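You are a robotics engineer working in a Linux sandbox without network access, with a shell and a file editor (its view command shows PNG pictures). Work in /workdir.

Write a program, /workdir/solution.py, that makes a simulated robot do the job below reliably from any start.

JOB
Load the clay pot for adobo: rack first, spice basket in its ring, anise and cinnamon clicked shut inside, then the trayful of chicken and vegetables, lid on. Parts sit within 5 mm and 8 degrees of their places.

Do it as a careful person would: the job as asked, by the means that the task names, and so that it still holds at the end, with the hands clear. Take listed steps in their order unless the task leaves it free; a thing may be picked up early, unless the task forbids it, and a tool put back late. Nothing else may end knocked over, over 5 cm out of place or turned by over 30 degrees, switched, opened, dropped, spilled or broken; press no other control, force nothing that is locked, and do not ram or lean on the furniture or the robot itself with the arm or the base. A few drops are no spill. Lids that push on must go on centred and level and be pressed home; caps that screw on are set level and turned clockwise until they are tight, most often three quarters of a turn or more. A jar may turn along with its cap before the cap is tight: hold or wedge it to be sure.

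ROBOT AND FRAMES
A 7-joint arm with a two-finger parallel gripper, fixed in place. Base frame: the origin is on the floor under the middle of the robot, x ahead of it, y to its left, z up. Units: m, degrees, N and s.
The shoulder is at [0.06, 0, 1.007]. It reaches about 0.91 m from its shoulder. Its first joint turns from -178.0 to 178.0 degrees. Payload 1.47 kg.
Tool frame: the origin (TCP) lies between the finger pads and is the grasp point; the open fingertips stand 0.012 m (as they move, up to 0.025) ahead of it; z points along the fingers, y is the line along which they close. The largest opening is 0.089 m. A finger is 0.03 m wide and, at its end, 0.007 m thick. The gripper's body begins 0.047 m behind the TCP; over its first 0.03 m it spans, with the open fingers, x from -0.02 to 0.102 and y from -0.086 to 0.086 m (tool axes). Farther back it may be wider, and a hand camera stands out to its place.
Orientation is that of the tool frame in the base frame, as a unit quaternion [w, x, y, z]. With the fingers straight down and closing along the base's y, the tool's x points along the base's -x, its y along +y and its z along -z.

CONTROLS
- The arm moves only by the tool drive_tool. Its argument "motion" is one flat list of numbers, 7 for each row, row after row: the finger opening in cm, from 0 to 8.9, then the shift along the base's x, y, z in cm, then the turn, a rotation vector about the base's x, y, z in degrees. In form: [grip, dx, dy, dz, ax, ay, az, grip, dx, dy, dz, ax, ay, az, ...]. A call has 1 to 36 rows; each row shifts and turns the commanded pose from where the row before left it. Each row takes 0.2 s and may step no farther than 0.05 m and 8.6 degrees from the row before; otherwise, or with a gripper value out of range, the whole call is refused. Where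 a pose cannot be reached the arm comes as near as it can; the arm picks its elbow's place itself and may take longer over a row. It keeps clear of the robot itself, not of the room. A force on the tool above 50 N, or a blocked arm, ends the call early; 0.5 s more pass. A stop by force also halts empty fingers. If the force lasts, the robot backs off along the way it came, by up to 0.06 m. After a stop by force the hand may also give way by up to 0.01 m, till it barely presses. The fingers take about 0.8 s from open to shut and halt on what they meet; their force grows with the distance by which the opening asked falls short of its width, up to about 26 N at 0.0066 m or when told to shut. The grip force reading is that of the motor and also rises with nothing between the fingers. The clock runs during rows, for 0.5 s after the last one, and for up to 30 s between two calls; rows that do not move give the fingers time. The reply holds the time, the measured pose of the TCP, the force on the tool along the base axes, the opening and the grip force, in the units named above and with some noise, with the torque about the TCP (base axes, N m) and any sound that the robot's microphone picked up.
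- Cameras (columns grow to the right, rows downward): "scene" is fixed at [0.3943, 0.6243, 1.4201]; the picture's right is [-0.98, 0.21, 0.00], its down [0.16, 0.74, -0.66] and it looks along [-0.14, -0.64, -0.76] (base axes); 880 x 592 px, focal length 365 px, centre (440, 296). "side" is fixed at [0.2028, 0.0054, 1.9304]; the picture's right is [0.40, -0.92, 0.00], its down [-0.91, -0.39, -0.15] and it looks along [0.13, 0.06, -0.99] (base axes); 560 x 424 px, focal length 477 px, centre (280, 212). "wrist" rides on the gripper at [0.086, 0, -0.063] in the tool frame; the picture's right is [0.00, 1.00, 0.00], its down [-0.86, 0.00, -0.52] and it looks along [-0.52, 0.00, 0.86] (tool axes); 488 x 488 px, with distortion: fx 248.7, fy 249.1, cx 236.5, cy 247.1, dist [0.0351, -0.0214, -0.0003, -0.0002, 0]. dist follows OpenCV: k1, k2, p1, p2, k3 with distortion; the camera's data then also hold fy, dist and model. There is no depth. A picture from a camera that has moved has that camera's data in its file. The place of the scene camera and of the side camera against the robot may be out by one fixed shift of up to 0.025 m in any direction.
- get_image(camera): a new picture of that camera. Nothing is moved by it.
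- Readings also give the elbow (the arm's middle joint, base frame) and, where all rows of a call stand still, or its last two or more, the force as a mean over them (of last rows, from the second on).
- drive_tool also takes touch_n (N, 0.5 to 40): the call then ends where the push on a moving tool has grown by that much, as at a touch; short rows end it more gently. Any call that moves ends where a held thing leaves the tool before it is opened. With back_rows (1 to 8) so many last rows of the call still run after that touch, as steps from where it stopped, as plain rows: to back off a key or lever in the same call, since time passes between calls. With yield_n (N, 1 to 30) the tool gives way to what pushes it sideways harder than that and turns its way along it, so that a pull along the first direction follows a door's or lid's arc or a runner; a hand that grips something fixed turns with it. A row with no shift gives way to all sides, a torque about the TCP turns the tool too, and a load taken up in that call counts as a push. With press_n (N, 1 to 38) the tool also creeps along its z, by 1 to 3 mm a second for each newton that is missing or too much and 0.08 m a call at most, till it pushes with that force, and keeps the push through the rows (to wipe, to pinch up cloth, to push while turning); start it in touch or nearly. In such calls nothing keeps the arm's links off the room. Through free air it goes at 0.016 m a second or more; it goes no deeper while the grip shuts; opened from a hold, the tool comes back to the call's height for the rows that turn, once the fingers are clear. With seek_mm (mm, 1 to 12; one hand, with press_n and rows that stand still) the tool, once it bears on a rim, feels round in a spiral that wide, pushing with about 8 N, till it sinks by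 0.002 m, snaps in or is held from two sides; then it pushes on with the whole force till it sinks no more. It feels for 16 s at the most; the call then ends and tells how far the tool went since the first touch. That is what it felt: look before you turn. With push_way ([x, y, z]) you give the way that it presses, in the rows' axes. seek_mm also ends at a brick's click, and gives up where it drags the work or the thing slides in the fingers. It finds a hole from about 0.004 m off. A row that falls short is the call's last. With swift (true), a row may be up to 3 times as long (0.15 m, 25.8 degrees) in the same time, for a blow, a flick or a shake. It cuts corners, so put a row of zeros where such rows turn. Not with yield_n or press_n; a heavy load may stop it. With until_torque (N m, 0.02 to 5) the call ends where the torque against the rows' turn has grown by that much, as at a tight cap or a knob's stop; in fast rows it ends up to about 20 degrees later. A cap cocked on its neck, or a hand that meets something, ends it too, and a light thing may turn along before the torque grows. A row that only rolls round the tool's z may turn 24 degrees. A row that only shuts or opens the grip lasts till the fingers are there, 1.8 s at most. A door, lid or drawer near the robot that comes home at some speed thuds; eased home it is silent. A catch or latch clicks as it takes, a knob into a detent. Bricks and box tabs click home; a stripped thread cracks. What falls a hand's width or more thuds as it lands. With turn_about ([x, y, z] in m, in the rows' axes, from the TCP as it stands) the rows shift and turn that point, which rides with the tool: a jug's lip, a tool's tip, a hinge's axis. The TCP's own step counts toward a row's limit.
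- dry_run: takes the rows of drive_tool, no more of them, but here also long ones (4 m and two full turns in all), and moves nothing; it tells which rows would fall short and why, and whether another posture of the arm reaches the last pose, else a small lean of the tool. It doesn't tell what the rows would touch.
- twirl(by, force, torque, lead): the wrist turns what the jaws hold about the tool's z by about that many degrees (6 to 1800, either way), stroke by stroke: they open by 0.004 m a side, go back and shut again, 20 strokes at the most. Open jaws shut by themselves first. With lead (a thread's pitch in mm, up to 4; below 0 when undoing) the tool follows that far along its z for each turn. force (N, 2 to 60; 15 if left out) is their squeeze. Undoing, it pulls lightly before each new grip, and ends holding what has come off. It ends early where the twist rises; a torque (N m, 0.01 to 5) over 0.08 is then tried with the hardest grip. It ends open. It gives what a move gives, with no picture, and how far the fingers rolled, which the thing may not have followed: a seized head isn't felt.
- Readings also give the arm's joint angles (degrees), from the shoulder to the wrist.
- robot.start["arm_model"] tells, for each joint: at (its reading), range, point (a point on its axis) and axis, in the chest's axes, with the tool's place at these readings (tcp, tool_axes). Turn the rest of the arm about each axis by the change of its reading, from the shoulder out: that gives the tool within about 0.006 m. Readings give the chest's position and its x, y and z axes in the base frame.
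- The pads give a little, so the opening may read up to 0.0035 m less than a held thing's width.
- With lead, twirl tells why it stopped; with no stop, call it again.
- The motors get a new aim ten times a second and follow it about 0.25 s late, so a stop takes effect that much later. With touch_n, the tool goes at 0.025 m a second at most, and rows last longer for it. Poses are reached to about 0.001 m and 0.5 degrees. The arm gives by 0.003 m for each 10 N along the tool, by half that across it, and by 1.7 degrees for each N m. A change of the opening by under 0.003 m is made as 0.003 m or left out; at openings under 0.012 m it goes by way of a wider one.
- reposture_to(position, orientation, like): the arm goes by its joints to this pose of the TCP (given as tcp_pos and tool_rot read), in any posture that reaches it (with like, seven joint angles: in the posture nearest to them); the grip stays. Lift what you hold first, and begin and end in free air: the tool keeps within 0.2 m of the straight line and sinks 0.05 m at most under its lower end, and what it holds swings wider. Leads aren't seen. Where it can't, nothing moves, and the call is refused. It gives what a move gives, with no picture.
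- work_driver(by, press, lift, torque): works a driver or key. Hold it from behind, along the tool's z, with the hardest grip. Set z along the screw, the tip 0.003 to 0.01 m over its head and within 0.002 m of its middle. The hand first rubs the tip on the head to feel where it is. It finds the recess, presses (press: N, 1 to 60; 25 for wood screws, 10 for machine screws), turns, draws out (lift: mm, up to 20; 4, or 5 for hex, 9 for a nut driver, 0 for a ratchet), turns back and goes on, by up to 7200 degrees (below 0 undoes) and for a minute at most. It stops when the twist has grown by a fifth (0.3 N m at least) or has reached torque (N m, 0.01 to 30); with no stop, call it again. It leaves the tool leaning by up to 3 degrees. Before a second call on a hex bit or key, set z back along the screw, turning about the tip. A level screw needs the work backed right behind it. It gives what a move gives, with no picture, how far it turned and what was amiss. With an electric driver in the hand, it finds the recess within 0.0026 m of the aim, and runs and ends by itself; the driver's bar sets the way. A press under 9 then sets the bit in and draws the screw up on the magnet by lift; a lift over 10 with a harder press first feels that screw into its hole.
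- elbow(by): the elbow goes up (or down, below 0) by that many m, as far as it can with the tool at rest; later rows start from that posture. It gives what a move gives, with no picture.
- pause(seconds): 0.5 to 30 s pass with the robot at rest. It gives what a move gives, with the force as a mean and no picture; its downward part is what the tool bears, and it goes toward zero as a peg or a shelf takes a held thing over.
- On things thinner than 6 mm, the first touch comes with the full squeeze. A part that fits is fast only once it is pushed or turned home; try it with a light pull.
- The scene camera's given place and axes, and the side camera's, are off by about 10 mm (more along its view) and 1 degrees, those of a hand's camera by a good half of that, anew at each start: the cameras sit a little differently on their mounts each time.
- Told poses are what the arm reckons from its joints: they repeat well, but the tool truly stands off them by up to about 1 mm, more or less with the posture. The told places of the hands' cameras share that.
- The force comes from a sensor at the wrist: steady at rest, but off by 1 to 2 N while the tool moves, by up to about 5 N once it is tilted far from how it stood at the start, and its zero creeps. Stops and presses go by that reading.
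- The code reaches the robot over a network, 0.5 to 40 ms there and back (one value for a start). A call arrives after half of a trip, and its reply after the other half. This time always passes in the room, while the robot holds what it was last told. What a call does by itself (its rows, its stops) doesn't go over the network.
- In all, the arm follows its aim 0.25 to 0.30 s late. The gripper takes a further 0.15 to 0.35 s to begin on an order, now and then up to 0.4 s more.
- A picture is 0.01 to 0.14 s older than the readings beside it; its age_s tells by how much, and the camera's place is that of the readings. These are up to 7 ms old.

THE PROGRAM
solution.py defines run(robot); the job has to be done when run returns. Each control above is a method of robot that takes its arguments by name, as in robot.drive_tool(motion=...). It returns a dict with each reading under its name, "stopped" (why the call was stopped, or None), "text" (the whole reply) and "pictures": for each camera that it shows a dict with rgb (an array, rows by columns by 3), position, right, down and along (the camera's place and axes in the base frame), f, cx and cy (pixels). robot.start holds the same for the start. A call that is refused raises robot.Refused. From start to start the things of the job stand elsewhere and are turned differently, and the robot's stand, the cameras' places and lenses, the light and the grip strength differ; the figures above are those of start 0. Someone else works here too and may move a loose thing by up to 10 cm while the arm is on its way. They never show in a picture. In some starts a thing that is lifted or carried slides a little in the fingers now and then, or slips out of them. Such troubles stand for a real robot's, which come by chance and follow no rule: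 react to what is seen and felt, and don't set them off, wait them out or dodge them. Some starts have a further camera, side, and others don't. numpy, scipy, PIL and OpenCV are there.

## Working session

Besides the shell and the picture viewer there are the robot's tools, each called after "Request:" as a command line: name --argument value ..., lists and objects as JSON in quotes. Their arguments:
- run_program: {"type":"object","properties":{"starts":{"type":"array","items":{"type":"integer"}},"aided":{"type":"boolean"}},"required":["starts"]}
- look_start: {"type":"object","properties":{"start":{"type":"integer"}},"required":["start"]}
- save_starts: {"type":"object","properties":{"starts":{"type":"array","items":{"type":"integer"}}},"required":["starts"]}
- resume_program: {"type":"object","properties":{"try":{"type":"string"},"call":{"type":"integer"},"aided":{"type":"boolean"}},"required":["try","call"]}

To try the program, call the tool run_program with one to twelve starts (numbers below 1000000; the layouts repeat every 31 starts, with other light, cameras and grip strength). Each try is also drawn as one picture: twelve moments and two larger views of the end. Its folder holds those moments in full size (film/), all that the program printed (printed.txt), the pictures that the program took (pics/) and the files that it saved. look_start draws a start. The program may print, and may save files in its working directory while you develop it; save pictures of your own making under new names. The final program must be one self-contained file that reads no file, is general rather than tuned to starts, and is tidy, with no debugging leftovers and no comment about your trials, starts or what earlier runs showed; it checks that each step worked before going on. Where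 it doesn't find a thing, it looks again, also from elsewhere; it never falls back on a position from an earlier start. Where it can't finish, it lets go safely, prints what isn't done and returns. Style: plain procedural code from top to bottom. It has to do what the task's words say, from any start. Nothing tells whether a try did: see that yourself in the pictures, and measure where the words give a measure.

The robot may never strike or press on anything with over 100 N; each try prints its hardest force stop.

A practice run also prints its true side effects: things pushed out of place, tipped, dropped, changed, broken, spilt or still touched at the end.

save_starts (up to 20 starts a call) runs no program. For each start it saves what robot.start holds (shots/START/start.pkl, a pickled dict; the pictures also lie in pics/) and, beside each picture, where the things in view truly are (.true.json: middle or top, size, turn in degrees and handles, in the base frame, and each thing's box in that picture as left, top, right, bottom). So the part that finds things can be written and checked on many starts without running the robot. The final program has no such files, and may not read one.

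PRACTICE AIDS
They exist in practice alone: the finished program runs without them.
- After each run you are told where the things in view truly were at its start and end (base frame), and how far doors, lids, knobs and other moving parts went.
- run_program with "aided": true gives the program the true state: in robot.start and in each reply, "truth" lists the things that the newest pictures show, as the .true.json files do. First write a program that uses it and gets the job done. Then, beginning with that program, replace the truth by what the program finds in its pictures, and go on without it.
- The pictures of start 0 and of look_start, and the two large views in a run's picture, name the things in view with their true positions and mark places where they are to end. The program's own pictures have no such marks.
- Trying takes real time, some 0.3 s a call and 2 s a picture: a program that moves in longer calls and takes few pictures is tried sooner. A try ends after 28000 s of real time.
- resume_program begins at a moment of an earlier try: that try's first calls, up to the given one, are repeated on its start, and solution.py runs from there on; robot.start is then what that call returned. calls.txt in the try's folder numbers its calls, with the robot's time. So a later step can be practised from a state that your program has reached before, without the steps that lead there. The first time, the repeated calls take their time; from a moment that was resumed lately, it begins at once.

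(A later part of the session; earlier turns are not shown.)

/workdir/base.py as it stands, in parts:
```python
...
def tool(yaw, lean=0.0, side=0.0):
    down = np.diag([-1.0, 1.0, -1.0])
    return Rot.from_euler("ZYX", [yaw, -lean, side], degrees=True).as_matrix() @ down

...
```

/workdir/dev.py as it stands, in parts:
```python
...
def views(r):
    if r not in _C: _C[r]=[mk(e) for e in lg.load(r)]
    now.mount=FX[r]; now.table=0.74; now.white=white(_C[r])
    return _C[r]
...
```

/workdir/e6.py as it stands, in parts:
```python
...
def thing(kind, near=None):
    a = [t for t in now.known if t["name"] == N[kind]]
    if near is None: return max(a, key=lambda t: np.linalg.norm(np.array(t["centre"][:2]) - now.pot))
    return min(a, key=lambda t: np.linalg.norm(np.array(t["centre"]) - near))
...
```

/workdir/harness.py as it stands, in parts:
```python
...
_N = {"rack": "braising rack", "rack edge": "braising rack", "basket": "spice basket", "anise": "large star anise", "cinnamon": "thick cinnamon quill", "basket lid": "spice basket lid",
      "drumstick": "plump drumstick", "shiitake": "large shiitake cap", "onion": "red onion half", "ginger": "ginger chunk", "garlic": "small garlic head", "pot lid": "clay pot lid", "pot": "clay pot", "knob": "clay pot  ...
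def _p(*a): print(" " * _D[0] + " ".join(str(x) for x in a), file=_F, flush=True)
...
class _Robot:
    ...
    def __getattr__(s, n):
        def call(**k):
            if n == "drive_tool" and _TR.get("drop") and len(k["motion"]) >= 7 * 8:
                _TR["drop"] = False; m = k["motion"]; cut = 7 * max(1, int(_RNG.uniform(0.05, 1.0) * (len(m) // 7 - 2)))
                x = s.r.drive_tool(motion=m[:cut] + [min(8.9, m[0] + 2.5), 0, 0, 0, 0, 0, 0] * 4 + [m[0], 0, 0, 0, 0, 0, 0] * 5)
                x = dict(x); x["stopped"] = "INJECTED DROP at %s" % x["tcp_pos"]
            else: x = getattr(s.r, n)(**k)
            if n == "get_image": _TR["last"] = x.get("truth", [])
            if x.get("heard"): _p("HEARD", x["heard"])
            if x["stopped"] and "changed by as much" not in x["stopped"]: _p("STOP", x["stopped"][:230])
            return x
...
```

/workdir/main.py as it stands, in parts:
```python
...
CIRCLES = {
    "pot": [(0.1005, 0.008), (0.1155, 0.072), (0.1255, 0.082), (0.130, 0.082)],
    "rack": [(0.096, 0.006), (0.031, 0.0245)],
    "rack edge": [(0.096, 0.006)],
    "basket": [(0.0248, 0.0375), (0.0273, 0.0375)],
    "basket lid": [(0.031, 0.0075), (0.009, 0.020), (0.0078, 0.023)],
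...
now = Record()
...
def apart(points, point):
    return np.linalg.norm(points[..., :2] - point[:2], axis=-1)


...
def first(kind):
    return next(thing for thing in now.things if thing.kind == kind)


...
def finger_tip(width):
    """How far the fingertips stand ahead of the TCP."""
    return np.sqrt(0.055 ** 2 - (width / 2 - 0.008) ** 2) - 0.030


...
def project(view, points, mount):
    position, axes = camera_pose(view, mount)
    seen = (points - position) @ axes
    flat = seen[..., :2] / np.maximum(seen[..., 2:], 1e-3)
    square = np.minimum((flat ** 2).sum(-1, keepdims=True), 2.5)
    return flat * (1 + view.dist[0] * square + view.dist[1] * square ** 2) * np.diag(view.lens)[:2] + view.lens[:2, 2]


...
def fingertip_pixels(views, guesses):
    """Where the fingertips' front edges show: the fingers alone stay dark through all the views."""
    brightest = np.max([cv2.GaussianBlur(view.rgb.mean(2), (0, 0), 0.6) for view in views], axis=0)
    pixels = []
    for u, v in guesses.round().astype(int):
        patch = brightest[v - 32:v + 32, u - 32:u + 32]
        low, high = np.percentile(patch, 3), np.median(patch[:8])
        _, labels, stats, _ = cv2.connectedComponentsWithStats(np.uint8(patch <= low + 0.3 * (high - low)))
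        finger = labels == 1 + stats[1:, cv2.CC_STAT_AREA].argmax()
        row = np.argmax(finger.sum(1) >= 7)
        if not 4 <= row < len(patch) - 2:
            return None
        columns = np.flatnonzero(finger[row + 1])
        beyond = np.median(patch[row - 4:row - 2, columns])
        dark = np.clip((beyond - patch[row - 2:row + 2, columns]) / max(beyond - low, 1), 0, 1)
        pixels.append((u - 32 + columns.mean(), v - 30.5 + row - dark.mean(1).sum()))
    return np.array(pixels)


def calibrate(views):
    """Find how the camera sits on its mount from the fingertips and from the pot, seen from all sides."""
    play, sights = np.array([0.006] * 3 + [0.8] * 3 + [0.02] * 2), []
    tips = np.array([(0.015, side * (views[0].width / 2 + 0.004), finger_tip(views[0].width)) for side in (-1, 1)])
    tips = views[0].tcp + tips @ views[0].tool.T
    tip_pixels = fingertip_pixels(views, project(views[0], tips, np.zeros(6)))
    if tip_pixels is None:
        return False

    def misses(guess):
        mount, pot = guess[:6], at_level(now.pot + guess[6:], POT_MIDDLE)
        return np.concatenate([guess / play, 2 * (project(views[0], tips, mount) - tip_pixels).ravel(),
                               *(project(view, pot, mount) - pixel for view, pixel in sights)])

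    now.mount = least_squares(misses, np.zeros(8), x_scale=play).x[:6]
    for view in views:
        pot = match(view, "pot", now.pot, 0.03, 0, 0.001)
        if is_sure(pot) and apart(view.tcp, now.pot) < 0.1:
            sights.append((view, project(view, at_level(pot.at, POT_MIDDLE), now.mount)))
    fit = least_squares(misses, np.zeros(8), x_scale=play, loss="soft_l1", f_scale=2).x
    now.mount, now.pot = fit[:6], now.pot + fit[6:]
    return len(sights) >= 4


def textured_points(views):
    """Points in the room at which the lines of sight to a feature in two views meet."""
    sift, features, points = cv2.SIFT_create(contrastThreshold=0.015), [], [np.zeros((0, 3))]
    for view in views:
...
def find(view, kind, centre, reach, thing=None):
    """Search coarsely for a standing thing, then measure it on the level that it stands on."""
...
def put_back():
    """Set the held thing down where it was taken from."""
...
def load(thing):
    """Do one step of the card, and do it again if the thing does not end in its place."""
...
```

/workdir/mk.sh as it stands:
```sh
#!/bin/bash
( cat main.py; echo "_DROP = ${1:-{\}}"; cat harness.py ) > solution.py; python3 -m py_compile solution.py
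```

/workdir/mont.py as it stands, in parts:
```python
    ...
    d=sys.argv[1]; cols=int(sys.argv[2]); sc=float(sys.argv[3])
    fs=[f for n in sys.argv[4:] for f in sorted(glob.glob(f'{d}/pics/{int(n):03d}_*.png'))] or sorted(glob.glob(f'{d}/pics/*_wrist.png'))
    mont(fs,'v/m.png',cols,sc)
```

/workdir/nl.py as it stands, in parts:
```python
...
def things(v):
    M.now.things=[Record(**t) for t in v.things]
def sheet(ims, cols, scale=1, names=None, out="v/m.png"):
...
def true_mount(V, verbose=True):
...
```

View /workdir/v/m.png

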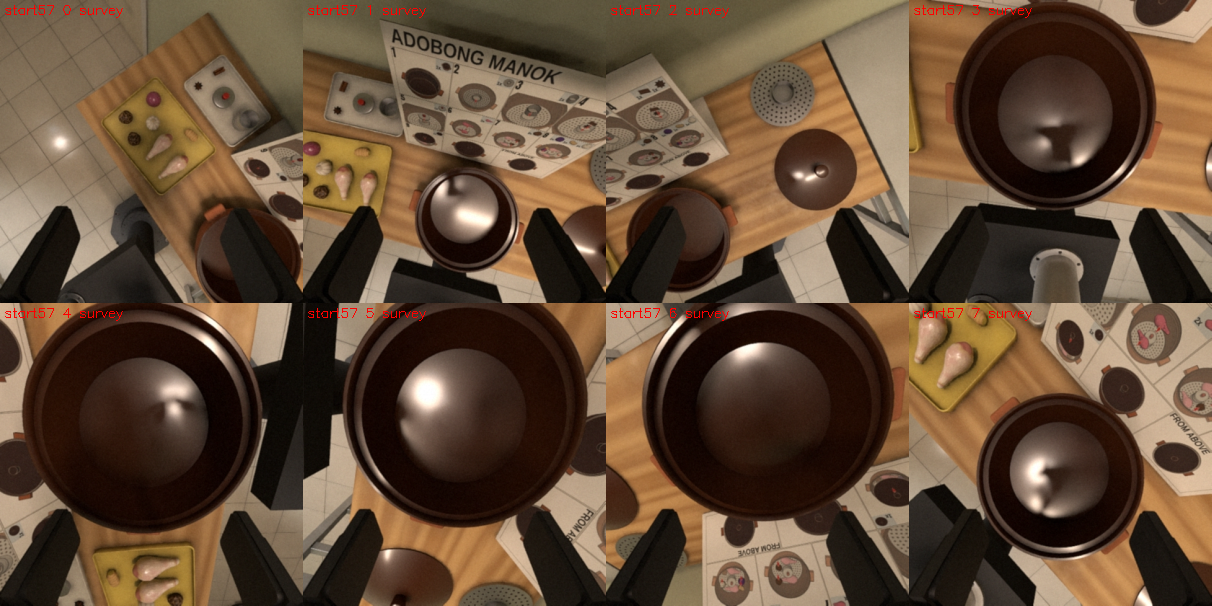

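```bash
cd /workdir && cat > ft.py <<'EOF'
from nl import *
from main import *
import sys
ims=[]
for d in sys.argv[1:]:
    V=load(d); views=V[:8]
    tips = np.array([(0.015, side * (views[0].width / 2 + 0.004), finger_tip(views[0].width)) for side in (-1, 1)])
    tips = views[0].tcp + tips @ views[0].tool.T
    g=project(views[0], tips, np.zeros(6)); p=fingertip_pixels(views,g); print(d,g.round(1).tolist(),None if p is None else p.round(1).tolist())
    b=np.max([cv2.GaussianBlur(view.rgb.mean(2), (0, 0), 0.6) for view in views], axis=0)
    for k,(u,v) in enumerate(g.round().astype(int)):
        P=np.dstack([np.clip(b[v-32:v+32,u-32:u+32]*1.5,0,255).astype(np.uint8)]*3); P=cv2.resize(P,None,fx=5,fy=5,interpolation=0)
        if p is not None: cv2.circle(P,(int(5*(p[k,0]-u+32.5)),int(5*(p[k,1]-v+32.5))),3,(255,0,0),-1)
        ims.append(P)
sheet(ims,4)
EOF
python3 ft.py 023_start57 023_start59
```

```text
Traceback (most recent call last):
  File "/workdir/ft.py", line 6, in <module>
    V=load(d); views=V[:8]
  File "/workdir/main.py", line 1069, in load
    if thing.at is None and not seek(thing):
       ^^^^^^^^
AttributeError: 'str' object has no attribute 'at'
```

View /workdir/v/m.png

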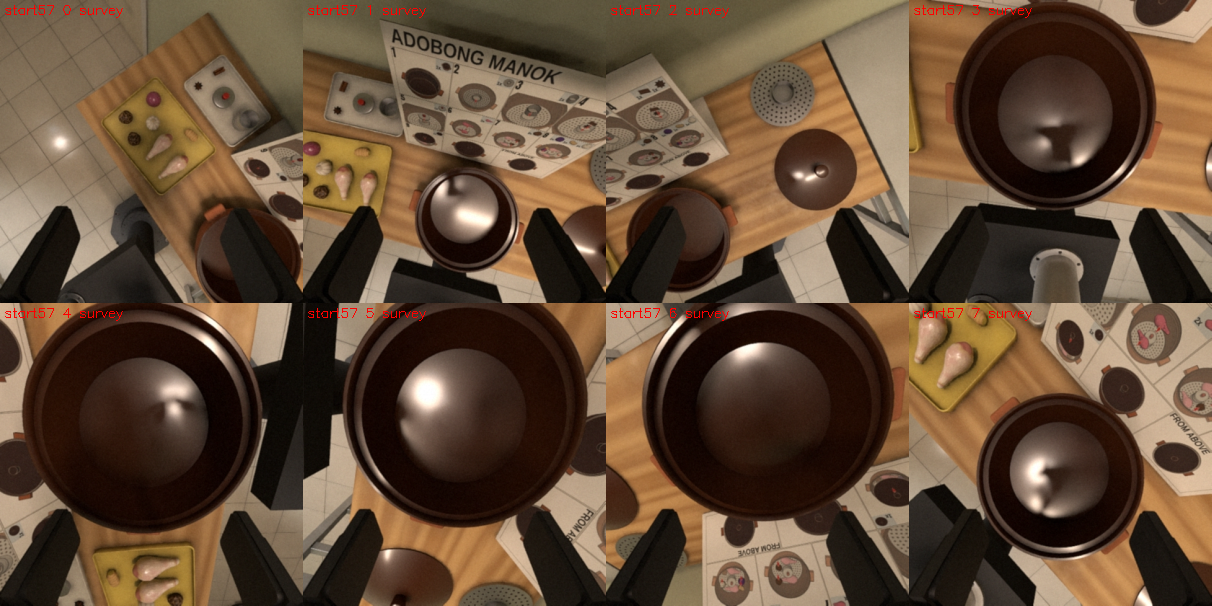

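```bash
cd /workdir && sed -i 's/V=load(d)/V=nl.load(d)/; 1i import nl' ft.py && python3 ft.py 023_start57 023_start59
```

```text
023_start57 [[114.7, 303.7], [359.3, 303.5]] [[141.5, 274.6], [330.0, 295.9]]
023_start59 [[114.8, 304.8], [358.1, 304.9]] [[103.0, 307.5], [377.5, 306.4]]
```

View /workdir/v/m.png

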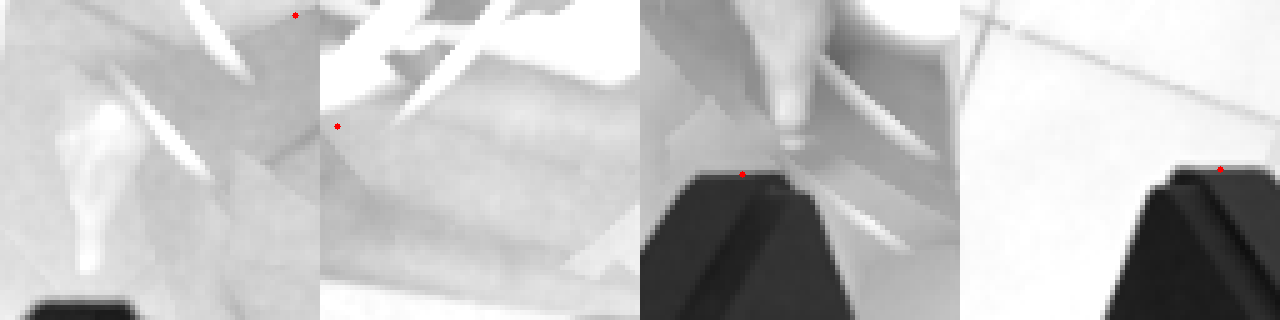

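```bash
cd /workdir && grep -h "^mount" runs/0*/notes.txt | python3 -c "
import sys,re,numpy as np
A=[]
for l in sys.stdin:
    m=re.search(r'\[([^\]]*)\]',l)
    if m and 'True' in l: A.append(np.array(m[1].split(),float))
A=np.array([a for a in A if len(a)==6 and abs(a[5])<5]); print(len(A)); print(A.std(0).round(2)); print(np.abs(A).max(0))
"
cat > ft2.py <<'EOF'
import nl,glob,pickle,json
from nl import *
from main import *
def tips2(views,guesses,W=64):
    brightest = np.max([cv2.GaussianBlur(view.rgb.mean(2), (0, 0), 0.6) for view in views], axis=0)
    pixels=[]
    for u, v in guesses.round().astype(int):
        patch = brightest[v - W:v + W+32, u - W:u + W]
        low, high = np.percentile(patch, 3), np.median(patch[:8])
        _, labels, stats, _ = cv2.connectedComponentsWithStats(np.uint8(patch <= low + 0.3 * (high - low)))
        finger = labels == 1 + stats[1:, cv2.CC_STAT_AREA].argmax()
        row = np.argmax(finger.sum(1) >= 7)
        if not 4 <= row < len(patch) - 2:
            return None
        columns = np.flatnonzero(finger[row + 1])
        beyond = np.median(patch[row - 4:row - 2, columns])
        dark = np.clip((beyond - patch[row - 2:row + 2, columns]) / max(beyond - low, 1), 0, 1)
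        pixels.append((u - W + columns.mean(), v - W+1.5 + row - dark.mean(1).sum()))
    return np.array(pixels)
for d in sorted(glob.glob('runs/0[12]*_start*/log.pkl')):
    d=d.split('/')[1]
    try: V=nl.load(d)
    except Exception as e: continue
    views=V[:8]
    tips = np.array([(0.015, side * (views[0].width / 2 + 0.004), finger_tip(views[0].width)) for side in (-1, 1)])
    tips = views[0].tcp + tips @ views[0].tool.T
    g=project(views[0], tips, np.zeros(6)); p=fingertip_pixels(views,g); q=tips2(views,g)
    print(d,(q-g).round().ravel() if q is not None else None,None if p is None or q is None else np.abs(q-p).max().round(1), end=' | ')
EOF
python3 ft2.py
```

```text
47
[3.   2.96 6.23 0.48 0.5  0.36]
[ 6.3  7.6 13.5  1.5  1.5  0.8]
012_start9 [  9.  -9.  13. -11.] 0.0 | 013_start10 [4. 5. 0. 4.] 0.0 | 013_start11 [-4. -6.  5. -4.] 0.5 | 013_start8 [-16.   2.  -9.   2.] 0.0 | 013_start9 [  9.  -9.  13. -10.] 0.0 | 014_start12 [-16. -13.  -5. -15.] 0.0 | 014_start13 [23.  4. 14.  4.] 0.1 | 014_start14 [  8. -10.  -0.  -7.] 0.0 | 015_start15 [ 9. -3.  9. -4.] 0.1 | 015_start17 [-15.   2.  -1.   2.] 0.0 | 015_start18 [ 2. 16. 13. 15.] 0.0 | 015_start19 [-10.   5.  30.   4.] 4.5 | 015_start21 [-16.  -9.  10. -10.] 0.5 | 015_start22 [  7. -14.   5. -14.] 0.0 | 016_start23 [  6.  -1. -24.  -1.] 0.0 | 016_start24 [  5. -16. -19. -13.] 0.4 | 016_start25 [ 1.  3. 10.  1.] 0.0 | 016_start26 [ -8.  14. -17.  16.] 0.0 | 016_start27 [  9. -11.  -3. -11.] 0.5 | 016_start28 [-0. -4. 20. -5.] 0.5 | 016_start29 [ 11.   5. -15.   3.] 0.5 | 016_start30 [1. 2. 8. 5.] 0.1 | 017_start31 [ 10.  -2. -13.  -2.] 0.0 | 017_start32 [ 2. 14. -0. 18.] 0.5 | 017_start33 [ 6. -5. -1. -4.] 0.0 | 017_start34 [ 2.  4. 18.  3.] 0.5 | 017_start35 [ 4.  4. 11.  2.] 0.5 | 017_start36 [ 7. -2.  5.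 -1.] 0.5 | 019_start34 [ 5.  5. 20.  4.] 0.5 | 019_start37 [ 12.  -2. -11.  -3.] 0.0 | 019_start38 [ 2.  6. 16.  7.] 0.5 | 019_start39 [ 4.  9. 21. 10.] 0.0 | 019_start40 [ 7. 11. 13. 14.] 0.0 | 019_start41 [ 9.  0. -4. -0.] 0.0 | 019_start42 [ 1. -5.  8. -4.] 0.0 | 019_start43 [-26.   3.   7.   2.] 1.5 | 020_start44 [ 3.  9.  9. 10.] 0.5 | 020_start45 [11. -4. 15. -3.] 0.5 | 020_start46 [-13.   3.   1.   3.] 0.0 | 020_start47 [-19.   2.   4.   1.] 0.5 | 020_start48 [-3.  5. 10.  6.] 0.0 | 020_start49 [20.  5. -5.  3.] 0.5 | 021_start0 [ 8.  1.  8. -1.] 0.5 | 021_start1 [11.  6. 13.  4.] 0.5 | 021_start2 [ -2.  -9.  -5. -10.] 0.0 | 021_start3 [ 9.  3. -4.  1.] 0.5 | 021_start4 [  9. -10.  24.  -8.] 1.0 | 021_start5 [-8.  5. -2.  7.] 0.0 | 023_start57 [-16.  28.  27.  32.] 57.4 | 023_start59 [-12.   3.  19.   2.] 0.5 | 
```

```bash
cd /workdir && python3 - <<'EOF'
s=open('main.py').read()
def rep(a,b,n=1):
    global s
    assert s.count(a)==n,(a,s.count(a))
    s=s.replace(a,b)
rep('''    for u, v in guesses.round().astype(int):
        patch = brightest[v - 32:v + 32, u - 32:u + 32]
''','''    for left, top in (guesses.round().astype(int) - 70).clip(0):
        patch = brightest[top:top + 170, left:left + 140]
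''')
rep('''        pixels.append((u - 32 + columns.mean(), v - 30.5 + row - dark.mean(1).sum()))
''','''        pixels.append((left + columns.mean(), top + row + 1.5 - dark.mean(1).sum()))
''')
rep('''    fit = least_squares(misses, np.zeros(8), x_scale=play, loss="soft_l1", f_scale=2).x
    now.mount, now.pot = fit[:6], now.pot + fit[6:]
    return len(sights) >= 4
''','''    fit = least_squares(misses, np.zeros(8), x_scale=play, loss="soft_l1", f_scale=2)
    now.cost = fit.cost, len(sights)
    if len(sights) < 4 or fit.cost > 60:
        now.mount = np.zeros(6)
        return False
    now.mount, now.pot = fit.x[:6], now.pot + fit.x[6:]
    return True
''')
open('main.py','w').write(s)
EOF
cat > ft3.py <<'EOF'
import nl,glob,pickle,json,sys
from nl import *
from main import *
for d in sorted(glob.glob('runs/0[12]*_start*/log.pkl'))[int(sys.argv[1])::2]:
    d=d.split('/')[1]
    try: V=nl.load(d)
    except Exception as e: continue
    views=V[:8]; old=now.mount.copy(); now.mount=np.zeros(6); now.trays=[]; nl.things(V[0])
    t=[t for v in views for t in v.truth if t['name']=='clay pot'][0]['centre']
    now.pot=np.array(t[:2])+[0.008,-0.005]
    ok=calibrate(views)
    print(d[4:],ok,'%.0f/%d'%now.cost,np.round(1000*(now.pot-t[:2]),1),np.abs((now.mount-old)*K).max().round(1),end=' | ')
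    if '57' in d or '19' in d[4:]: print((now.mount*K).round(1)); nl.true_mount(V[:40],False)
EOF
(python3 ft3.py 0 > /tmp/a.txt & python3 ft3.py 1 > /tmp/b.txt; wait; cat /tmp/a.txt /tmp/b.txt)
```

```text
start9 True 1/6 [-0.6  0.7] 5.2 | start11 True 2/5 [ 0.2 -0.7] 0.3 | start9 True 2/6 [-0.6  0.7] 0.0 | start13 True 1/5 [-0.5  0.5] 0.1 | start15 True 1/5 [-0.  -0.6] 0.1 | start18 True 4/6 [0.5 0.2] 0.3 | start21 True 2/5 [1.1 0.5] 0.0 | start23 True 3/6 [ 0.5 -0.4] 0.0 | start25 True 4/5 [ 0.6 -0.8] 0.0 | start27 True 1/5 [0.7 0.3] 0.2 | start29 True 3/5 [-0.3  1.1] 0.5 | start31 True 2/5 [-0.7  0.8] 0.0 | start33 True 1/5 [1.5 0. ] 0.0 | start35 True 2/6 [-0.7  0.6] 0.4 | start34 True 2/5 [0.7 0.2] 0.2 | start38 True 2/5 [-0.6 -0.3] 0.3 | start40 True 2/6 [-0.4 -0.1] 0.0 | start42 True 1/5 [-1.1  0.5] 0.1 | start44 True 2/5 [-0.1  0.1] 0.2 | start46 True 1/5 [-0.5 -0.2] 0.0 | start48 True 1/5 [ 0.8 -0.1] 0.0 | start0 True 2/5 [0.1 0.3] 0.3 | start2 True 1/5 [0.2 0.2] 0.2 | start4 True 2/6 [-0.3 -0.5] 0.5 | start57 True 4/5 [ 0.2 -0.3] 11.5 | [-0.1 -6.5 14.5  0.1 -1.  -0.3]
true [-0.72 -6.17 13.13  0.28 -0.77 -0.46] rms mm 0.60 43 used [-0.11 -6.53 14.45  0.14 -1.01 -0.35] rms 1.38
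start10 True 1/5 [-0.1  0.6] 0.0 | start8 True 1/5 [ 0.9 -1.1] 0.0 | start12 True 2/5 [ 0.5 -0.5] 0.0 | start14 True 1/5 [1.1 1. ] 0.0 | start17 True 1/5 [1.1 0.7] 0.0 | start19 True 3/6 [ 0.3 -0.2] 1.4 | [-4.2  1.6 14.1 -0.1  0.5  0.1]
true [-4.35  1.53 12.85 -0.16  0.4   0.18] rms mm 0.85 41 used [-4.23  1.65 14.1  -0.1   0.49  0.12] rms 1.13
start22 True 1/5 [-0.4 -0.4] 0.1 | start24 True 2/5 [-0.2  0.4] 0.2 | start26 True 2/5 [-0.4 -0.2] 0.0 | start28 True 2/6 [-1.   0.7] 0.0 | start30 True 1/5 [-0.3 -0.6] 0.1 | start32 True 2/5 [-0.5  0.1] 0.2 | start34 False 1/1 [ 8. -5.] 0.0 | start36 True 1/5 [ 0.3 -0.7] 0.2 | start37 True 3/5 [-0.5 -0.2] 0.0 | start39 True 2/5 [0.6 0.1] 0.0 | start41 True 1/5 [1.8 0.4] 0.0 | start43 True 2/5 [-0.6  0.5] 0.5 | start45 True 2/5 [ 0.2 -0.5] 0.3 | start47 True 2/5 [-0.1 -0.5] 0.2 | start49 True 3/6 [ 0.5 -1. ] 0.0 | start1 True 1/5 [-0.2 -0.1] 0.2 | start3 True 1/5 [-0.1  0.9] 0.2 | start5 True 1/5 [-0.2 -0.8] 0.1 | start59 True 3/6 [1.4 1.5] 0.1 | 
```

```bash
cd /workdir && python3 - <<'EOF'
s=open('main.py').read()
s=s.replace("    now.cost = fit.cost, len(sights)\n","").replace("fit.cost > 60","fit.cost > 25")
open('main.py','w').write(s)
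EOF
cat runs/022_start59/pics/007_wrist.json; echo; ls runs/022_start59/pics/*.png | xargs -n1 basename | tr '\n' ' ' | sed 's/_wrist.png//g'; grep -v "drive_tool$\|reposture_to$" runs/022_start59/calls.txt | head -20
```

```text
{"position": [0.3477, 0.4102, 1.2277], "right": [0.8184, -0.5746, -0.0005], "down": [-0.5746, -0.8184, 0.0026], "along": [-0.0018, -0.0019, -1.0], "f": 248.7, "cx": 236.5, "cy": 247.1, "fy": 249.1, "dist": [0.0351, -0.0214, -0.0003, -0.0002, 0], "model": "radial", "age_s": 0.105}
000_scene.png 000_side.png 000 007 011 015 018 022 026 029 033 040 046 055 058 068 072 080 087 090 099 103 111 118 121 131 134 141 147 149 158 162 168 175 177 186 189 200 207 209 218 221 228 234 237 245 249 255 261 264 274 278 284 290 293 301 304 311 317 319 336 338 343 349 354 356 361 366 372 379 386 394 399 404 409 411 417 422 427 434 442 449 454 459 468 470 478 481 487 494 496 504 507 513 520 522 530 533 539 6 9.8 s get_image
9 14.1 s get_image
12 18.4 s get_image
15 22.7 s get_image
18 26.9 s get_image
21 33.3 s get_image
24 36.0 s get_image
27 39.6 s get_image
32 54.4 s get_image
37 62.7 s get_image
44 80.9 s get_image
46 85.2 s get_image
54 100.5 s get_image
57 106.3 s get_image
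63 116.9 s get_image
69 126.2 s get_image
71 130.3 s get_image
79 144.8 s get_image
82 150.4 s get_image
89 178.7 s get_image
```

```bash
cd /workdir && cat > sp.py <<'EOF'
from nl import *
# usage: sp.py run cols scale n n n
r=sys.argv[1]; ns=sys.argv[4:]
sheet([cv2.imread(f"runs/{r}/pics/{int(n):03d}_wrist.png")[...,::-1] for n in ns],int(sys.argv[2]),float(sys.argv[3]),ns)
EOF
python3 sp.py 022_start59 5 0.52 311 317 319 336 338 343 349 354 356 361 366 372 379 386 394 399 404 409 411 417
```

```text
(no output)
```

View /workdir/v/m.png

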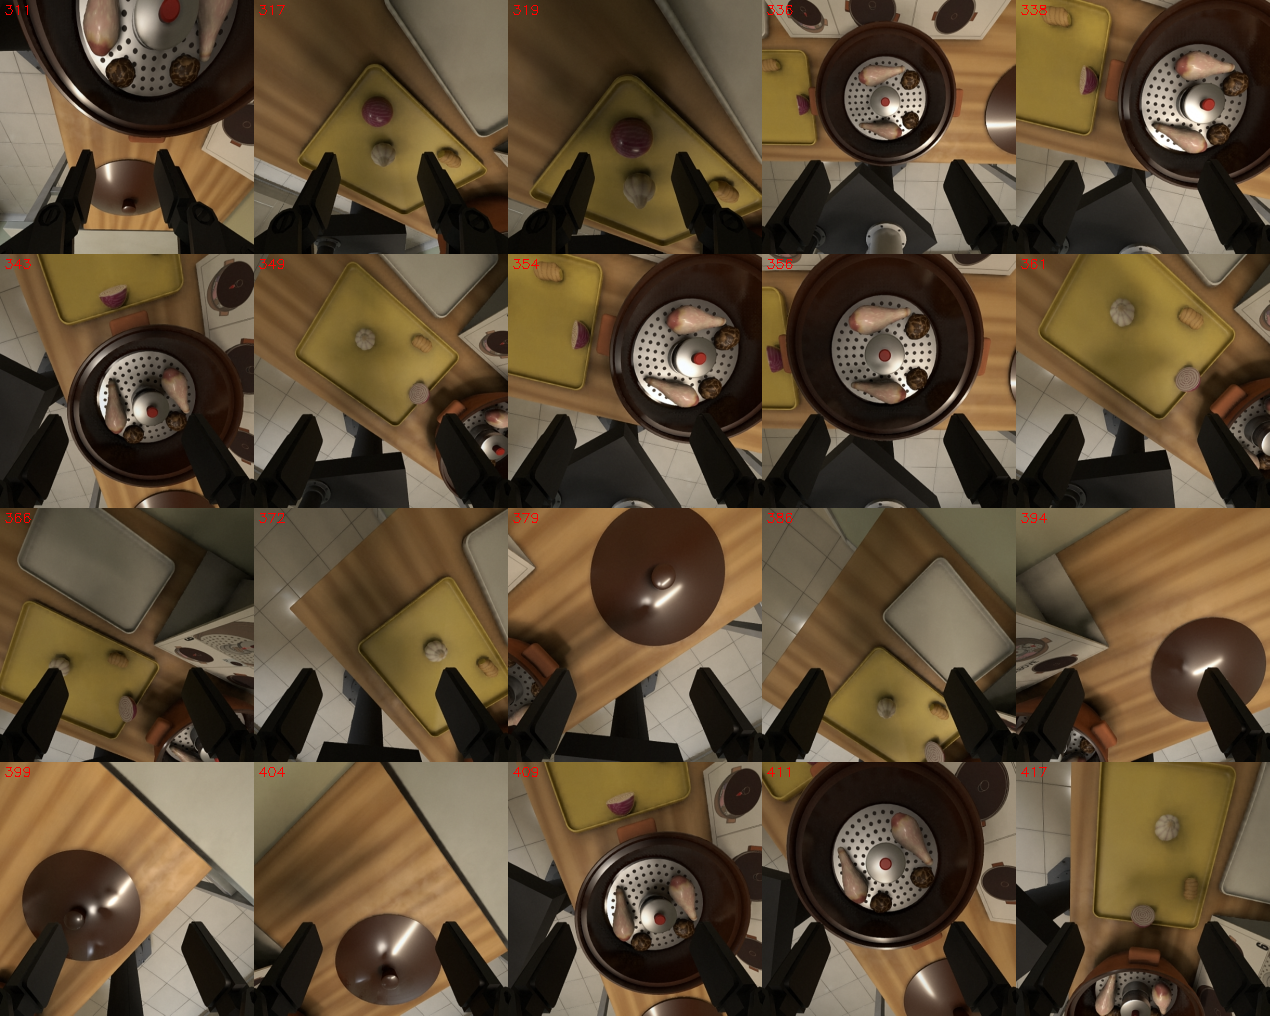

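```bash
cd /workdir && python3 - <<'EOF'
import glob,re,numpy as np,collections
R=collections.defaultdict(list)
for f in sorted(glob.glob('runs/0[12]*/notes.txt')):
    k=None
    for l in open(f):
        m=re.search(r'PUT_IN <([a-z ]+) \[',l)
        if m: k=m[1]; n=0
        m=re.search(r'HELD off \[([^\]]*)\] tilt (\d+)',l)
        if m and k:
            n+=1
            if n==2: R[k].append((f[5:16],*np.array(m[1].split(),float),int(m[2])))
for k,v in R.items():
    a=np.array([x[1:] for x in v]); print(k,len(a),'mean',a.mean(0).round(1),'sd',a.std(0).round(1),'min',a.min(0),'max',a.max(0))
print([(x[0],x[3],x[4]) for x in R['onion']])
EOF
sed -n '330,345p' runs/022_start59/calls.txt; grep -A14 "LOAD <onion" runs/023_start59/notes.txt | cut -c1-150; grep -A22 "PUT_IN <onion" runs/023_start59/notes.txt | cut -c1-150;  grep -A12 "PUT_IN <onion" runs/013_start9/notes.txt | head -14 | cut -c1-200
```

```text
rack 48 mean [-0.2  0.  -0.8  0.2] sd [2.1 0.9 1.4 0.4] min [-5. -2. -5.  0.] max [11.  3.  2.  1.]
basket 46 mean [-0.5 -0.   0.2  0.2] sd [1.  0.7 0.8 0.4] min [-2. -1. -2.  0.] max [4. 2. 1. 1.]
anise 43 mean [ 0.9 -0.   0.3  4.6] sd [ 1.8  0.5  2.4 26.9] min [-1. -1. -3.  0.] max [ 11.   1.  15. 179.]
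cinnamon 40 mean [ 0.1 -0.  -0.3 90. ] sd [1.3 0.6 1.  0.6] min [-3. -1. -4. 88.] max [ 5.  1.  1. 91.]
basket lid 40 mean [0.4 0.1 0.3 0.2] sd [1.2 0.7 0.8 0.4] min [-2. -1. -1.  0.] max [6. 3. 2. 1.]
drumstick 70 mean [-1.1 -1.  -5.1 86.4] sd [1.3 1.2 1.6 1.1] min [ -3.  -3. -17.  82.] max [ 3.  2. -3. 91.]
shiitake 69 mean [ 0.5 -0.3 -0.5  3.6] sd [ 2.1  0.6  1.4 18.6] min [ -3.  -2. -10.   0.] max [ 10.   1.   1. 155.]
onion 33 mean [-0.2  0.1 -0.1  0.5] sd [1.3 0.6 1.  1.1] min [-2. -1. -5.  0.] max [4. 2. 1. 6.]
ginger 30 mean [-0.1  0.  -0.3 89.4] sd [1.1 0.7 0.6 0.6] min [-3. -1. -1. 89.] max [ 2.  2.  1. 91.]
garlic 30 mean [-1.5 -0.2 -0.3  0.9] sd [1.  0.5 0.6 0.8] min [-3. -1. -2.  0.] max [1. 1. 1. 3.]
pot lid 30 mean [-0.1  0.1 -0.6  0.1] sd [0.9 0.9 0.6 0.3] min [-2. -2. -2.  0.] max [1. 1. 0. 1.]
[('012_start9/', np.float64(-0.0), 0), ('013_start10', np.float64(0.0), 1), ('013_start11', np.float64(-1.0), 0), ('015_start15', np.float64(-0.0), 0), ('015_start17', np.float64(-0.0), 0), ('015_start18', np.float64(-0.0), 0), ('015_start19', np.float64(-0.0), 1), ('015_start21', np.float64(-0.0), 1), ('015_start22', np.float64(0.0), 0), ('016_start23', np.float64(1.0), 0), ('016_start24', np.float64(-0.0), 0), ('016_start25', np.float64(0.0), 1), ('016_start26', np.float64(-0.0), 0), ('016_start27', np.float64(-0.0), 1), ('016_start28', np.float64(0.0), 0), ('016_start29', np.float64(0.0), 0), ('016_start30', np.float64(0.0), 1), ('017_start31', np.float64(-0.0), 0), ('017_start35', np.float64(1.0), 0), ('017_start36', np.float64(-0.0), 0), ('019_start34', np.float64(-0.0), 1), ('019_start37', np.float64(-0.0), 0), ('019_start38', np.float64(-0.0), 1), ('019_start39', np.float64(-1.0), 1), ('019_start40', np.float64(0.0), 1), ('019_start41', np.float64(-0.0), 0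), ('019_start42', np.float64(-1.0), 0), ('019_start43', np.float64(-5.0), 6), ('021_start0/', np.float64(1.0), 0), ('021_start1/', np.float64(-0.0), 1), ('021_start2/', np.float64(1.0), 0), ('021_start3/', np.float64(0.0), 1), ('023_start59', np.float64(-0.0), 0)]
330 576.2 s reposture_to
331 577.4 s drive_tool
332 578.9 s reposture_to
333 580.0 s drive_tool
334 582.0 s drive_tool
335 582.0 s get_image
336 583.6 s drive_tool
337 585.2 s reposture_to
338 586.4 s drive_tool
339 588.8 s reposture_to
340 590.8 s drive_tool
341 592.5 s drive_tool
342 592.6 s get_image
343 594.7 s drive_tool
344 597.2 s reposture_to
345 599.1 s drive_tool
LOAD <onion [0.1017 0.6403]>
 APPROACH <onion [0.1017 0.6403]> () 0.008
  => plan_grasp <onion [0.1017 0.6403]> () ([0.1017 0.6403 0.7688],86.28,0)
  move [0.4067 0.2017 0.92  ]  off [ 0.  -0.1 -0.4] F [0.5, 0.2, -0.1] w 0.0491 [  58  -11  -26  136   -6   54 -102] 466.1 
  move [0.0829 0.6211 0.92  ] 86.28 0  off [ 0.5 -0.5  0.6] F [0.4, 0.1, -0.1] w 0.0491 [87 32  2 81 -1 67  2] 470.1 
  move [0.1017 0.6403 0.8688] 86.28 0  off [-0.4  0.3 -0.3] F [0.5, 0.0, -0.2] w 0.0644 [85 39  2 78 -1 63  0] 473.6 
  find view55 0.015 <onion [0.1015 0.6427] s0.68> err [0.5 2.7] dz 0 tilt 0
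  move [0.1015 0.6427 0.8088] {'step': 0.004, 'touch_n': 6} off [-0.2 -1.   0.1] F [0.5, 0.2, -0.2] w 0.0644 [85 44  2 80 -2 56  1] 477.7 
  find view56 0.015 <onion [0.1013 0.6417] s0.55> err [0.3 1.7] dz 0 tilt 0
  move [0.1013 0.6417 0.7688] {'step': 0.004, 'touch_n': 4} off [0.4 0.7 0.3] F [0.3, 0.0, 0.0] w 0.0644 [85 47  2 81 -2 52  1] 480.9 
 => approach True
 => close_on <onion [0.1013 0.6417]> True
 PUT_IN <onion [0.1013 0.6417]>
  => plan_release <onion [0.1013 0.6417]> (115.1,0.036)
  move [0.1017 0.6423 0.8682] 86.28 0  off [ 0.1 -0.7 -0.1] F [0.3, -0.1, -0.4] w 0.0464 [84 39  3 78 -2 63  1] 486.3 
 PUT_IN <onion [0.1013 0.6417]>
  => plan_release <onion [0.1013 0.6417]> (115.1,0.036)
  move [0.1017 0.6423 0.8682] 86.28 0  off [ 0.1 -0.7 -0.1] F [0.3, -0.1, -0.4] w 0.0464 [84 39  3 78 -2 63  1] 486.3 
  move [0.0827 0.6221 0.8681] 86.28 0  off [-0.3  0.2  0.4] F [0.7, 0.2, -0.5] w 0.0464 [85 35  4 84 -2 61  3] 487.4 
  move [0.2921 0.3337 0.8682] 115.1 0  off [-0.  -0.6  0.5] F [0.5, 0.1, -0.3] w 0.0464 [ 58  -4  -3 139   0  45 -60] 490.8 
  move [0.2921 0.3337 0.8682] 115.1 0  off [ 0.5  0.4 -0.6] F [0.4, 0.0, -0.3] w 0.0464 [ 58  -4  -3 139   0  45 -60] 492.0 
  MOVED red onion half [0.101, 0.64, 0.756] [0.293, 0.332, 0.855]
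  view57 HELD off [-1. -1. -0.] tilt 1
  find view57 0.12 <pot [0.3548 0.3069] s0.70> err [0.8 2.9] dz 0 tilt 0
  spot [0.2916 0.3345] err [-62.4  30.5] dz 0 tilt 0
  move [0.2913 0.3351 0.8676] 115.1 0  off [ 0.5 -0.5 -0.1] F [0.4, 0.2, -0.4] w 0.0464 [ 59  -4  -3 139   0  45 -60] 493.4 
  move [0.2913 0.3351 0.8092] 115.1 0 {'touch_n': 5} off [-0.4  0.1  0.3] F [0.8, 0.5, -0.8] w 0.0464 [ 58   4  -3 141   0  35 -60] 496.8 
  view58 HELD off [-1. -1. -0.] tilt 0
  spot [0.2916 0.3345] err [-62.4  30.5] dz 0 tilt 0
  move [0.2913 0.3351 0.8095] 115.1 0  off [-0.6 -0.2 -0.1] F [0.6, 0.4, -0.5] w 0.0464 [ 58   4  -3 142   0  34 -60] 498.0 
  SEAT <onion [0.1013 0.6417]> [0.2916 0.3345] 0.036
   move [0.2913 0.3351 0.8012] 115.1 0 {'step': 0.003, 'touch_n': 4} off [0.1 0.8 0.1] F [0.4, 0.2, -0.2] w 0.0464 [ 58   6  -2 142   1  33 -60] 499.6
  => seat True foot 0.0361
  move [0.2913 0.3358 0.89  ]  off [-0.3 -0.6  0.5] F [0.4, 0.2, -0.1] w 0.0541 [ 57  -6  -2 137   0  49 -59] 503.3 
 => put_in True
 IS_IN_PLACE <onion [0.2917 0.3353]>
  move [0.3129 0.29   0.91  ]  off [ 0.8 -0.   0.3] F [0.4, 0.1, -0.1] w 0.0541 [ 60 -12 -11 140  -3  52 -64] 504.7 
  find view59 0.12 <pot [0.3554 0.3062] s0.79> err [1.4 2.2] dz 0 tilt 0
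 PUT_IN <onion [0.4534 0.272 ]>
  => plan_release <onion [0.4534 0.272 ]> (-95.4,0.02)
  move [0.4538 0.2719 0.8686] 34.56 0  off [ 0.1 -0.6 -0.7] F [-0.2, 0.1, 0.4] w 0.046 [ 34   9   1 123   0  48   0] 458.7 
  move [0.4341 0.2707 0.8679] 34.56 0  off [-0.   0.3  0.4] F [-0.3, 0.0, 0.3] w 0.046 [ 35   6   1 127  -1  47   2] 459.8 
  STOP stopped in row 20: the held thing left the tool; the commanded pose is now the measured one
  move [ 0.3869 -0.0903  0.8686] -95.4 0  off [ 0.2  0.7 -0.3] F [-0.2, 0.2, 0.6] w 0.0416 [ -2 -17 -14 152  -6  45  84] 464.1 STOPPED
  => grip 0.073 0.0729
  move [ 0.3871 -0.0896  0.89  ]  off [-0.5  0.1  0. ] F [-0.3, 0.2, 0.5] w 0.0729 [ -2 -20 -13 150  -6  49  84] 467.6 
 => put_in False
 move [ 0.3866 -0.0895  0.9   ]  off [ 0.4 -0.3  0.2] F [0.0, 0.3, 0.3] w 0.0729 [ -2 -21 -13 149  -6  52  85] 468.8 
 move [ 0.387  -0.0898  0.92  ]  off [-0.3  0.2  0.1] F [-0.1, 0.2, 0.6] w 0.0729 [ -2 -23 -12 147  -6  56  85] 470.0 
 move [ 0.3608 -0.1363  0.9932] -24.37 18  off [0.1 0.1 0.1] F [-0.6, 0.5, 0.6] w 0.0729 [-24 -44   0 155  -1  52   0] 473.5 
 => grip 0.089 0.0888
```

```bash
cd /workdir && python3 - <<'EOF'
s=open('harness.py').read()
a=s.index('                x = s.r.drive_tool(motion=m[:cut]'); b=s.index('\n',a)
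s=s[:a]+'''                tail = np.array((m[cut:] + [m[0], 0, 0, 0, 0, 0, 0] * 4)[:28]).reshape(-1, 7); tail[:, 0] = min(8.9, m[0] + 2.5); m = m[:min(cut, 7 * 26)]
                x = s.r.drive_tool(motion=m + tail.ravel().tolist() + [m[0], 0, 0, 0, 0, 0, 0] * 6)'''+s[b:]
s+='''
_load = load
def load(thing):
    t0 = now.reply["t"]; n0 = len(_LOG); why = "ok"
    try: _load(thing)
    except Stuck as e:
        why = str(e)
        if not _DROP or thing.kind in CIRCLES: raise
        if now.held is not None: put_back()
        thing.at = np.array([5.0, 5.0])
    if thing.kind in now.fallen and (getattr(thing, "dropped", 0) or why != "ok"):
        seen = [t for e in _LOG[n0:] for t in (e["truth"] or []) if t["name"] == _N[thing.kind] and not e["held"]]
        poses = []
        for t in seen:
            q = "%.0f,%.0f,%.0f/t%d/r%.0f" % (*(1000 * np.array(t["centre"])), t["tilt"], 1000 * apart(np.array(t["centre"]), now.pot))
            if not any(np.linalg.norm(np.subtract(t["centre"], c)) < 0.004 for c, _ in poses): poses.append((t["centre"], q))
        _p("OUTCOME", thing.kind, why, "%ds" % (now.reply["t"] - t0), "views %d-%d" % (n0, len(_LOG)), [q for _, q in poses][-4:])
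'''
open('harness.py','w').write(s)
EOF
cat > v59.py <<'EOF'
import nl,json
from nl import *
from main import *
V=nl.load('023_start59'); v0=V[0]; nl.things(V[55])
R=v0.tool.T@v0.axes; p=(v0.position-v0.tcp)@v0.tool
def view(n,run='022_start59'):
    j=json.load(open(f'runs/{run}/pics/{n:03d}_wrist.json')); axes=np.array([j['right'],j['down'],j['along']]).T; tool=axes@R.T
    return Record(rgb=cv2.imread(f'runs/{run}/pics/{n:03d}_wrist.png')[...,::-1].copy(),lens=v0.lens,dist=v0.dist,position=np.array(j['position']),axes=axes,tool=tool,tcp=np.array(j['position'])-tool@p,width=0.089)
if __name__=='__main__':
  th=first('onion'); c=np.array([0.212,0.432])
  for n in (336,338,343,349,354,361,366,409,417):
    v=view(n); print(n,[(k[:3],round(f.score,2),np.round(1000*(f.at-c)).tolist()) for k in ('onion','upturned onion') for f in [find(v,k,c,0.15,th)]])
EOF
python3 v59.py; ./mk.sh '{"onion":1,"anise":0.5,"cinnamon":0.5,"drumstick":1,"shiitake":1,"garlic":1,"ginger":1}'
```

```text
336 [('oni', np.float32(0.27), [-6.0, 9.0]), ('upt', np.float32(0.05), [115.0, -62.0])]
338 [('oni', np.float32(0.19), [-5.0, 9.0]), ('upt', np.float32(0.07), [35.0, -67.0])]
343 [('oni', np.float32(0.19), [-5.0, 8.0]), ('upt', np.float32(0.08), [107.0, -58.0])]
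349 [('oni', np.float32(0.07), [2.0, 0.0]), ('upt', np.float32(0.19), [-7.0, 9.0])]
354 [('oni', np.float32(0.2), [-5.0, 9.0]), ('upt', np.float32(0.07), [35.0, -66.0])]
361 [('oni', np.float32(0.09), [3.0, 1.0]), ('upt', np.float32(0.21), [-7.0, 9.0])]
366 [('oni', np.float32(0.1), [-6.0, -8.0]), ('upt', np.float32(0.04), [61.0, -109.0])]
409 [('oni', np.float32(0.19), [-0.0, 7.0]), ('upt', np.float32(0.07), [108.0, -58.0])]
417 [('oni', np.float32(0.07), [4.0, 2.0]), ('upt', np.float32(0.09), [-6.0, 9.0])]
```

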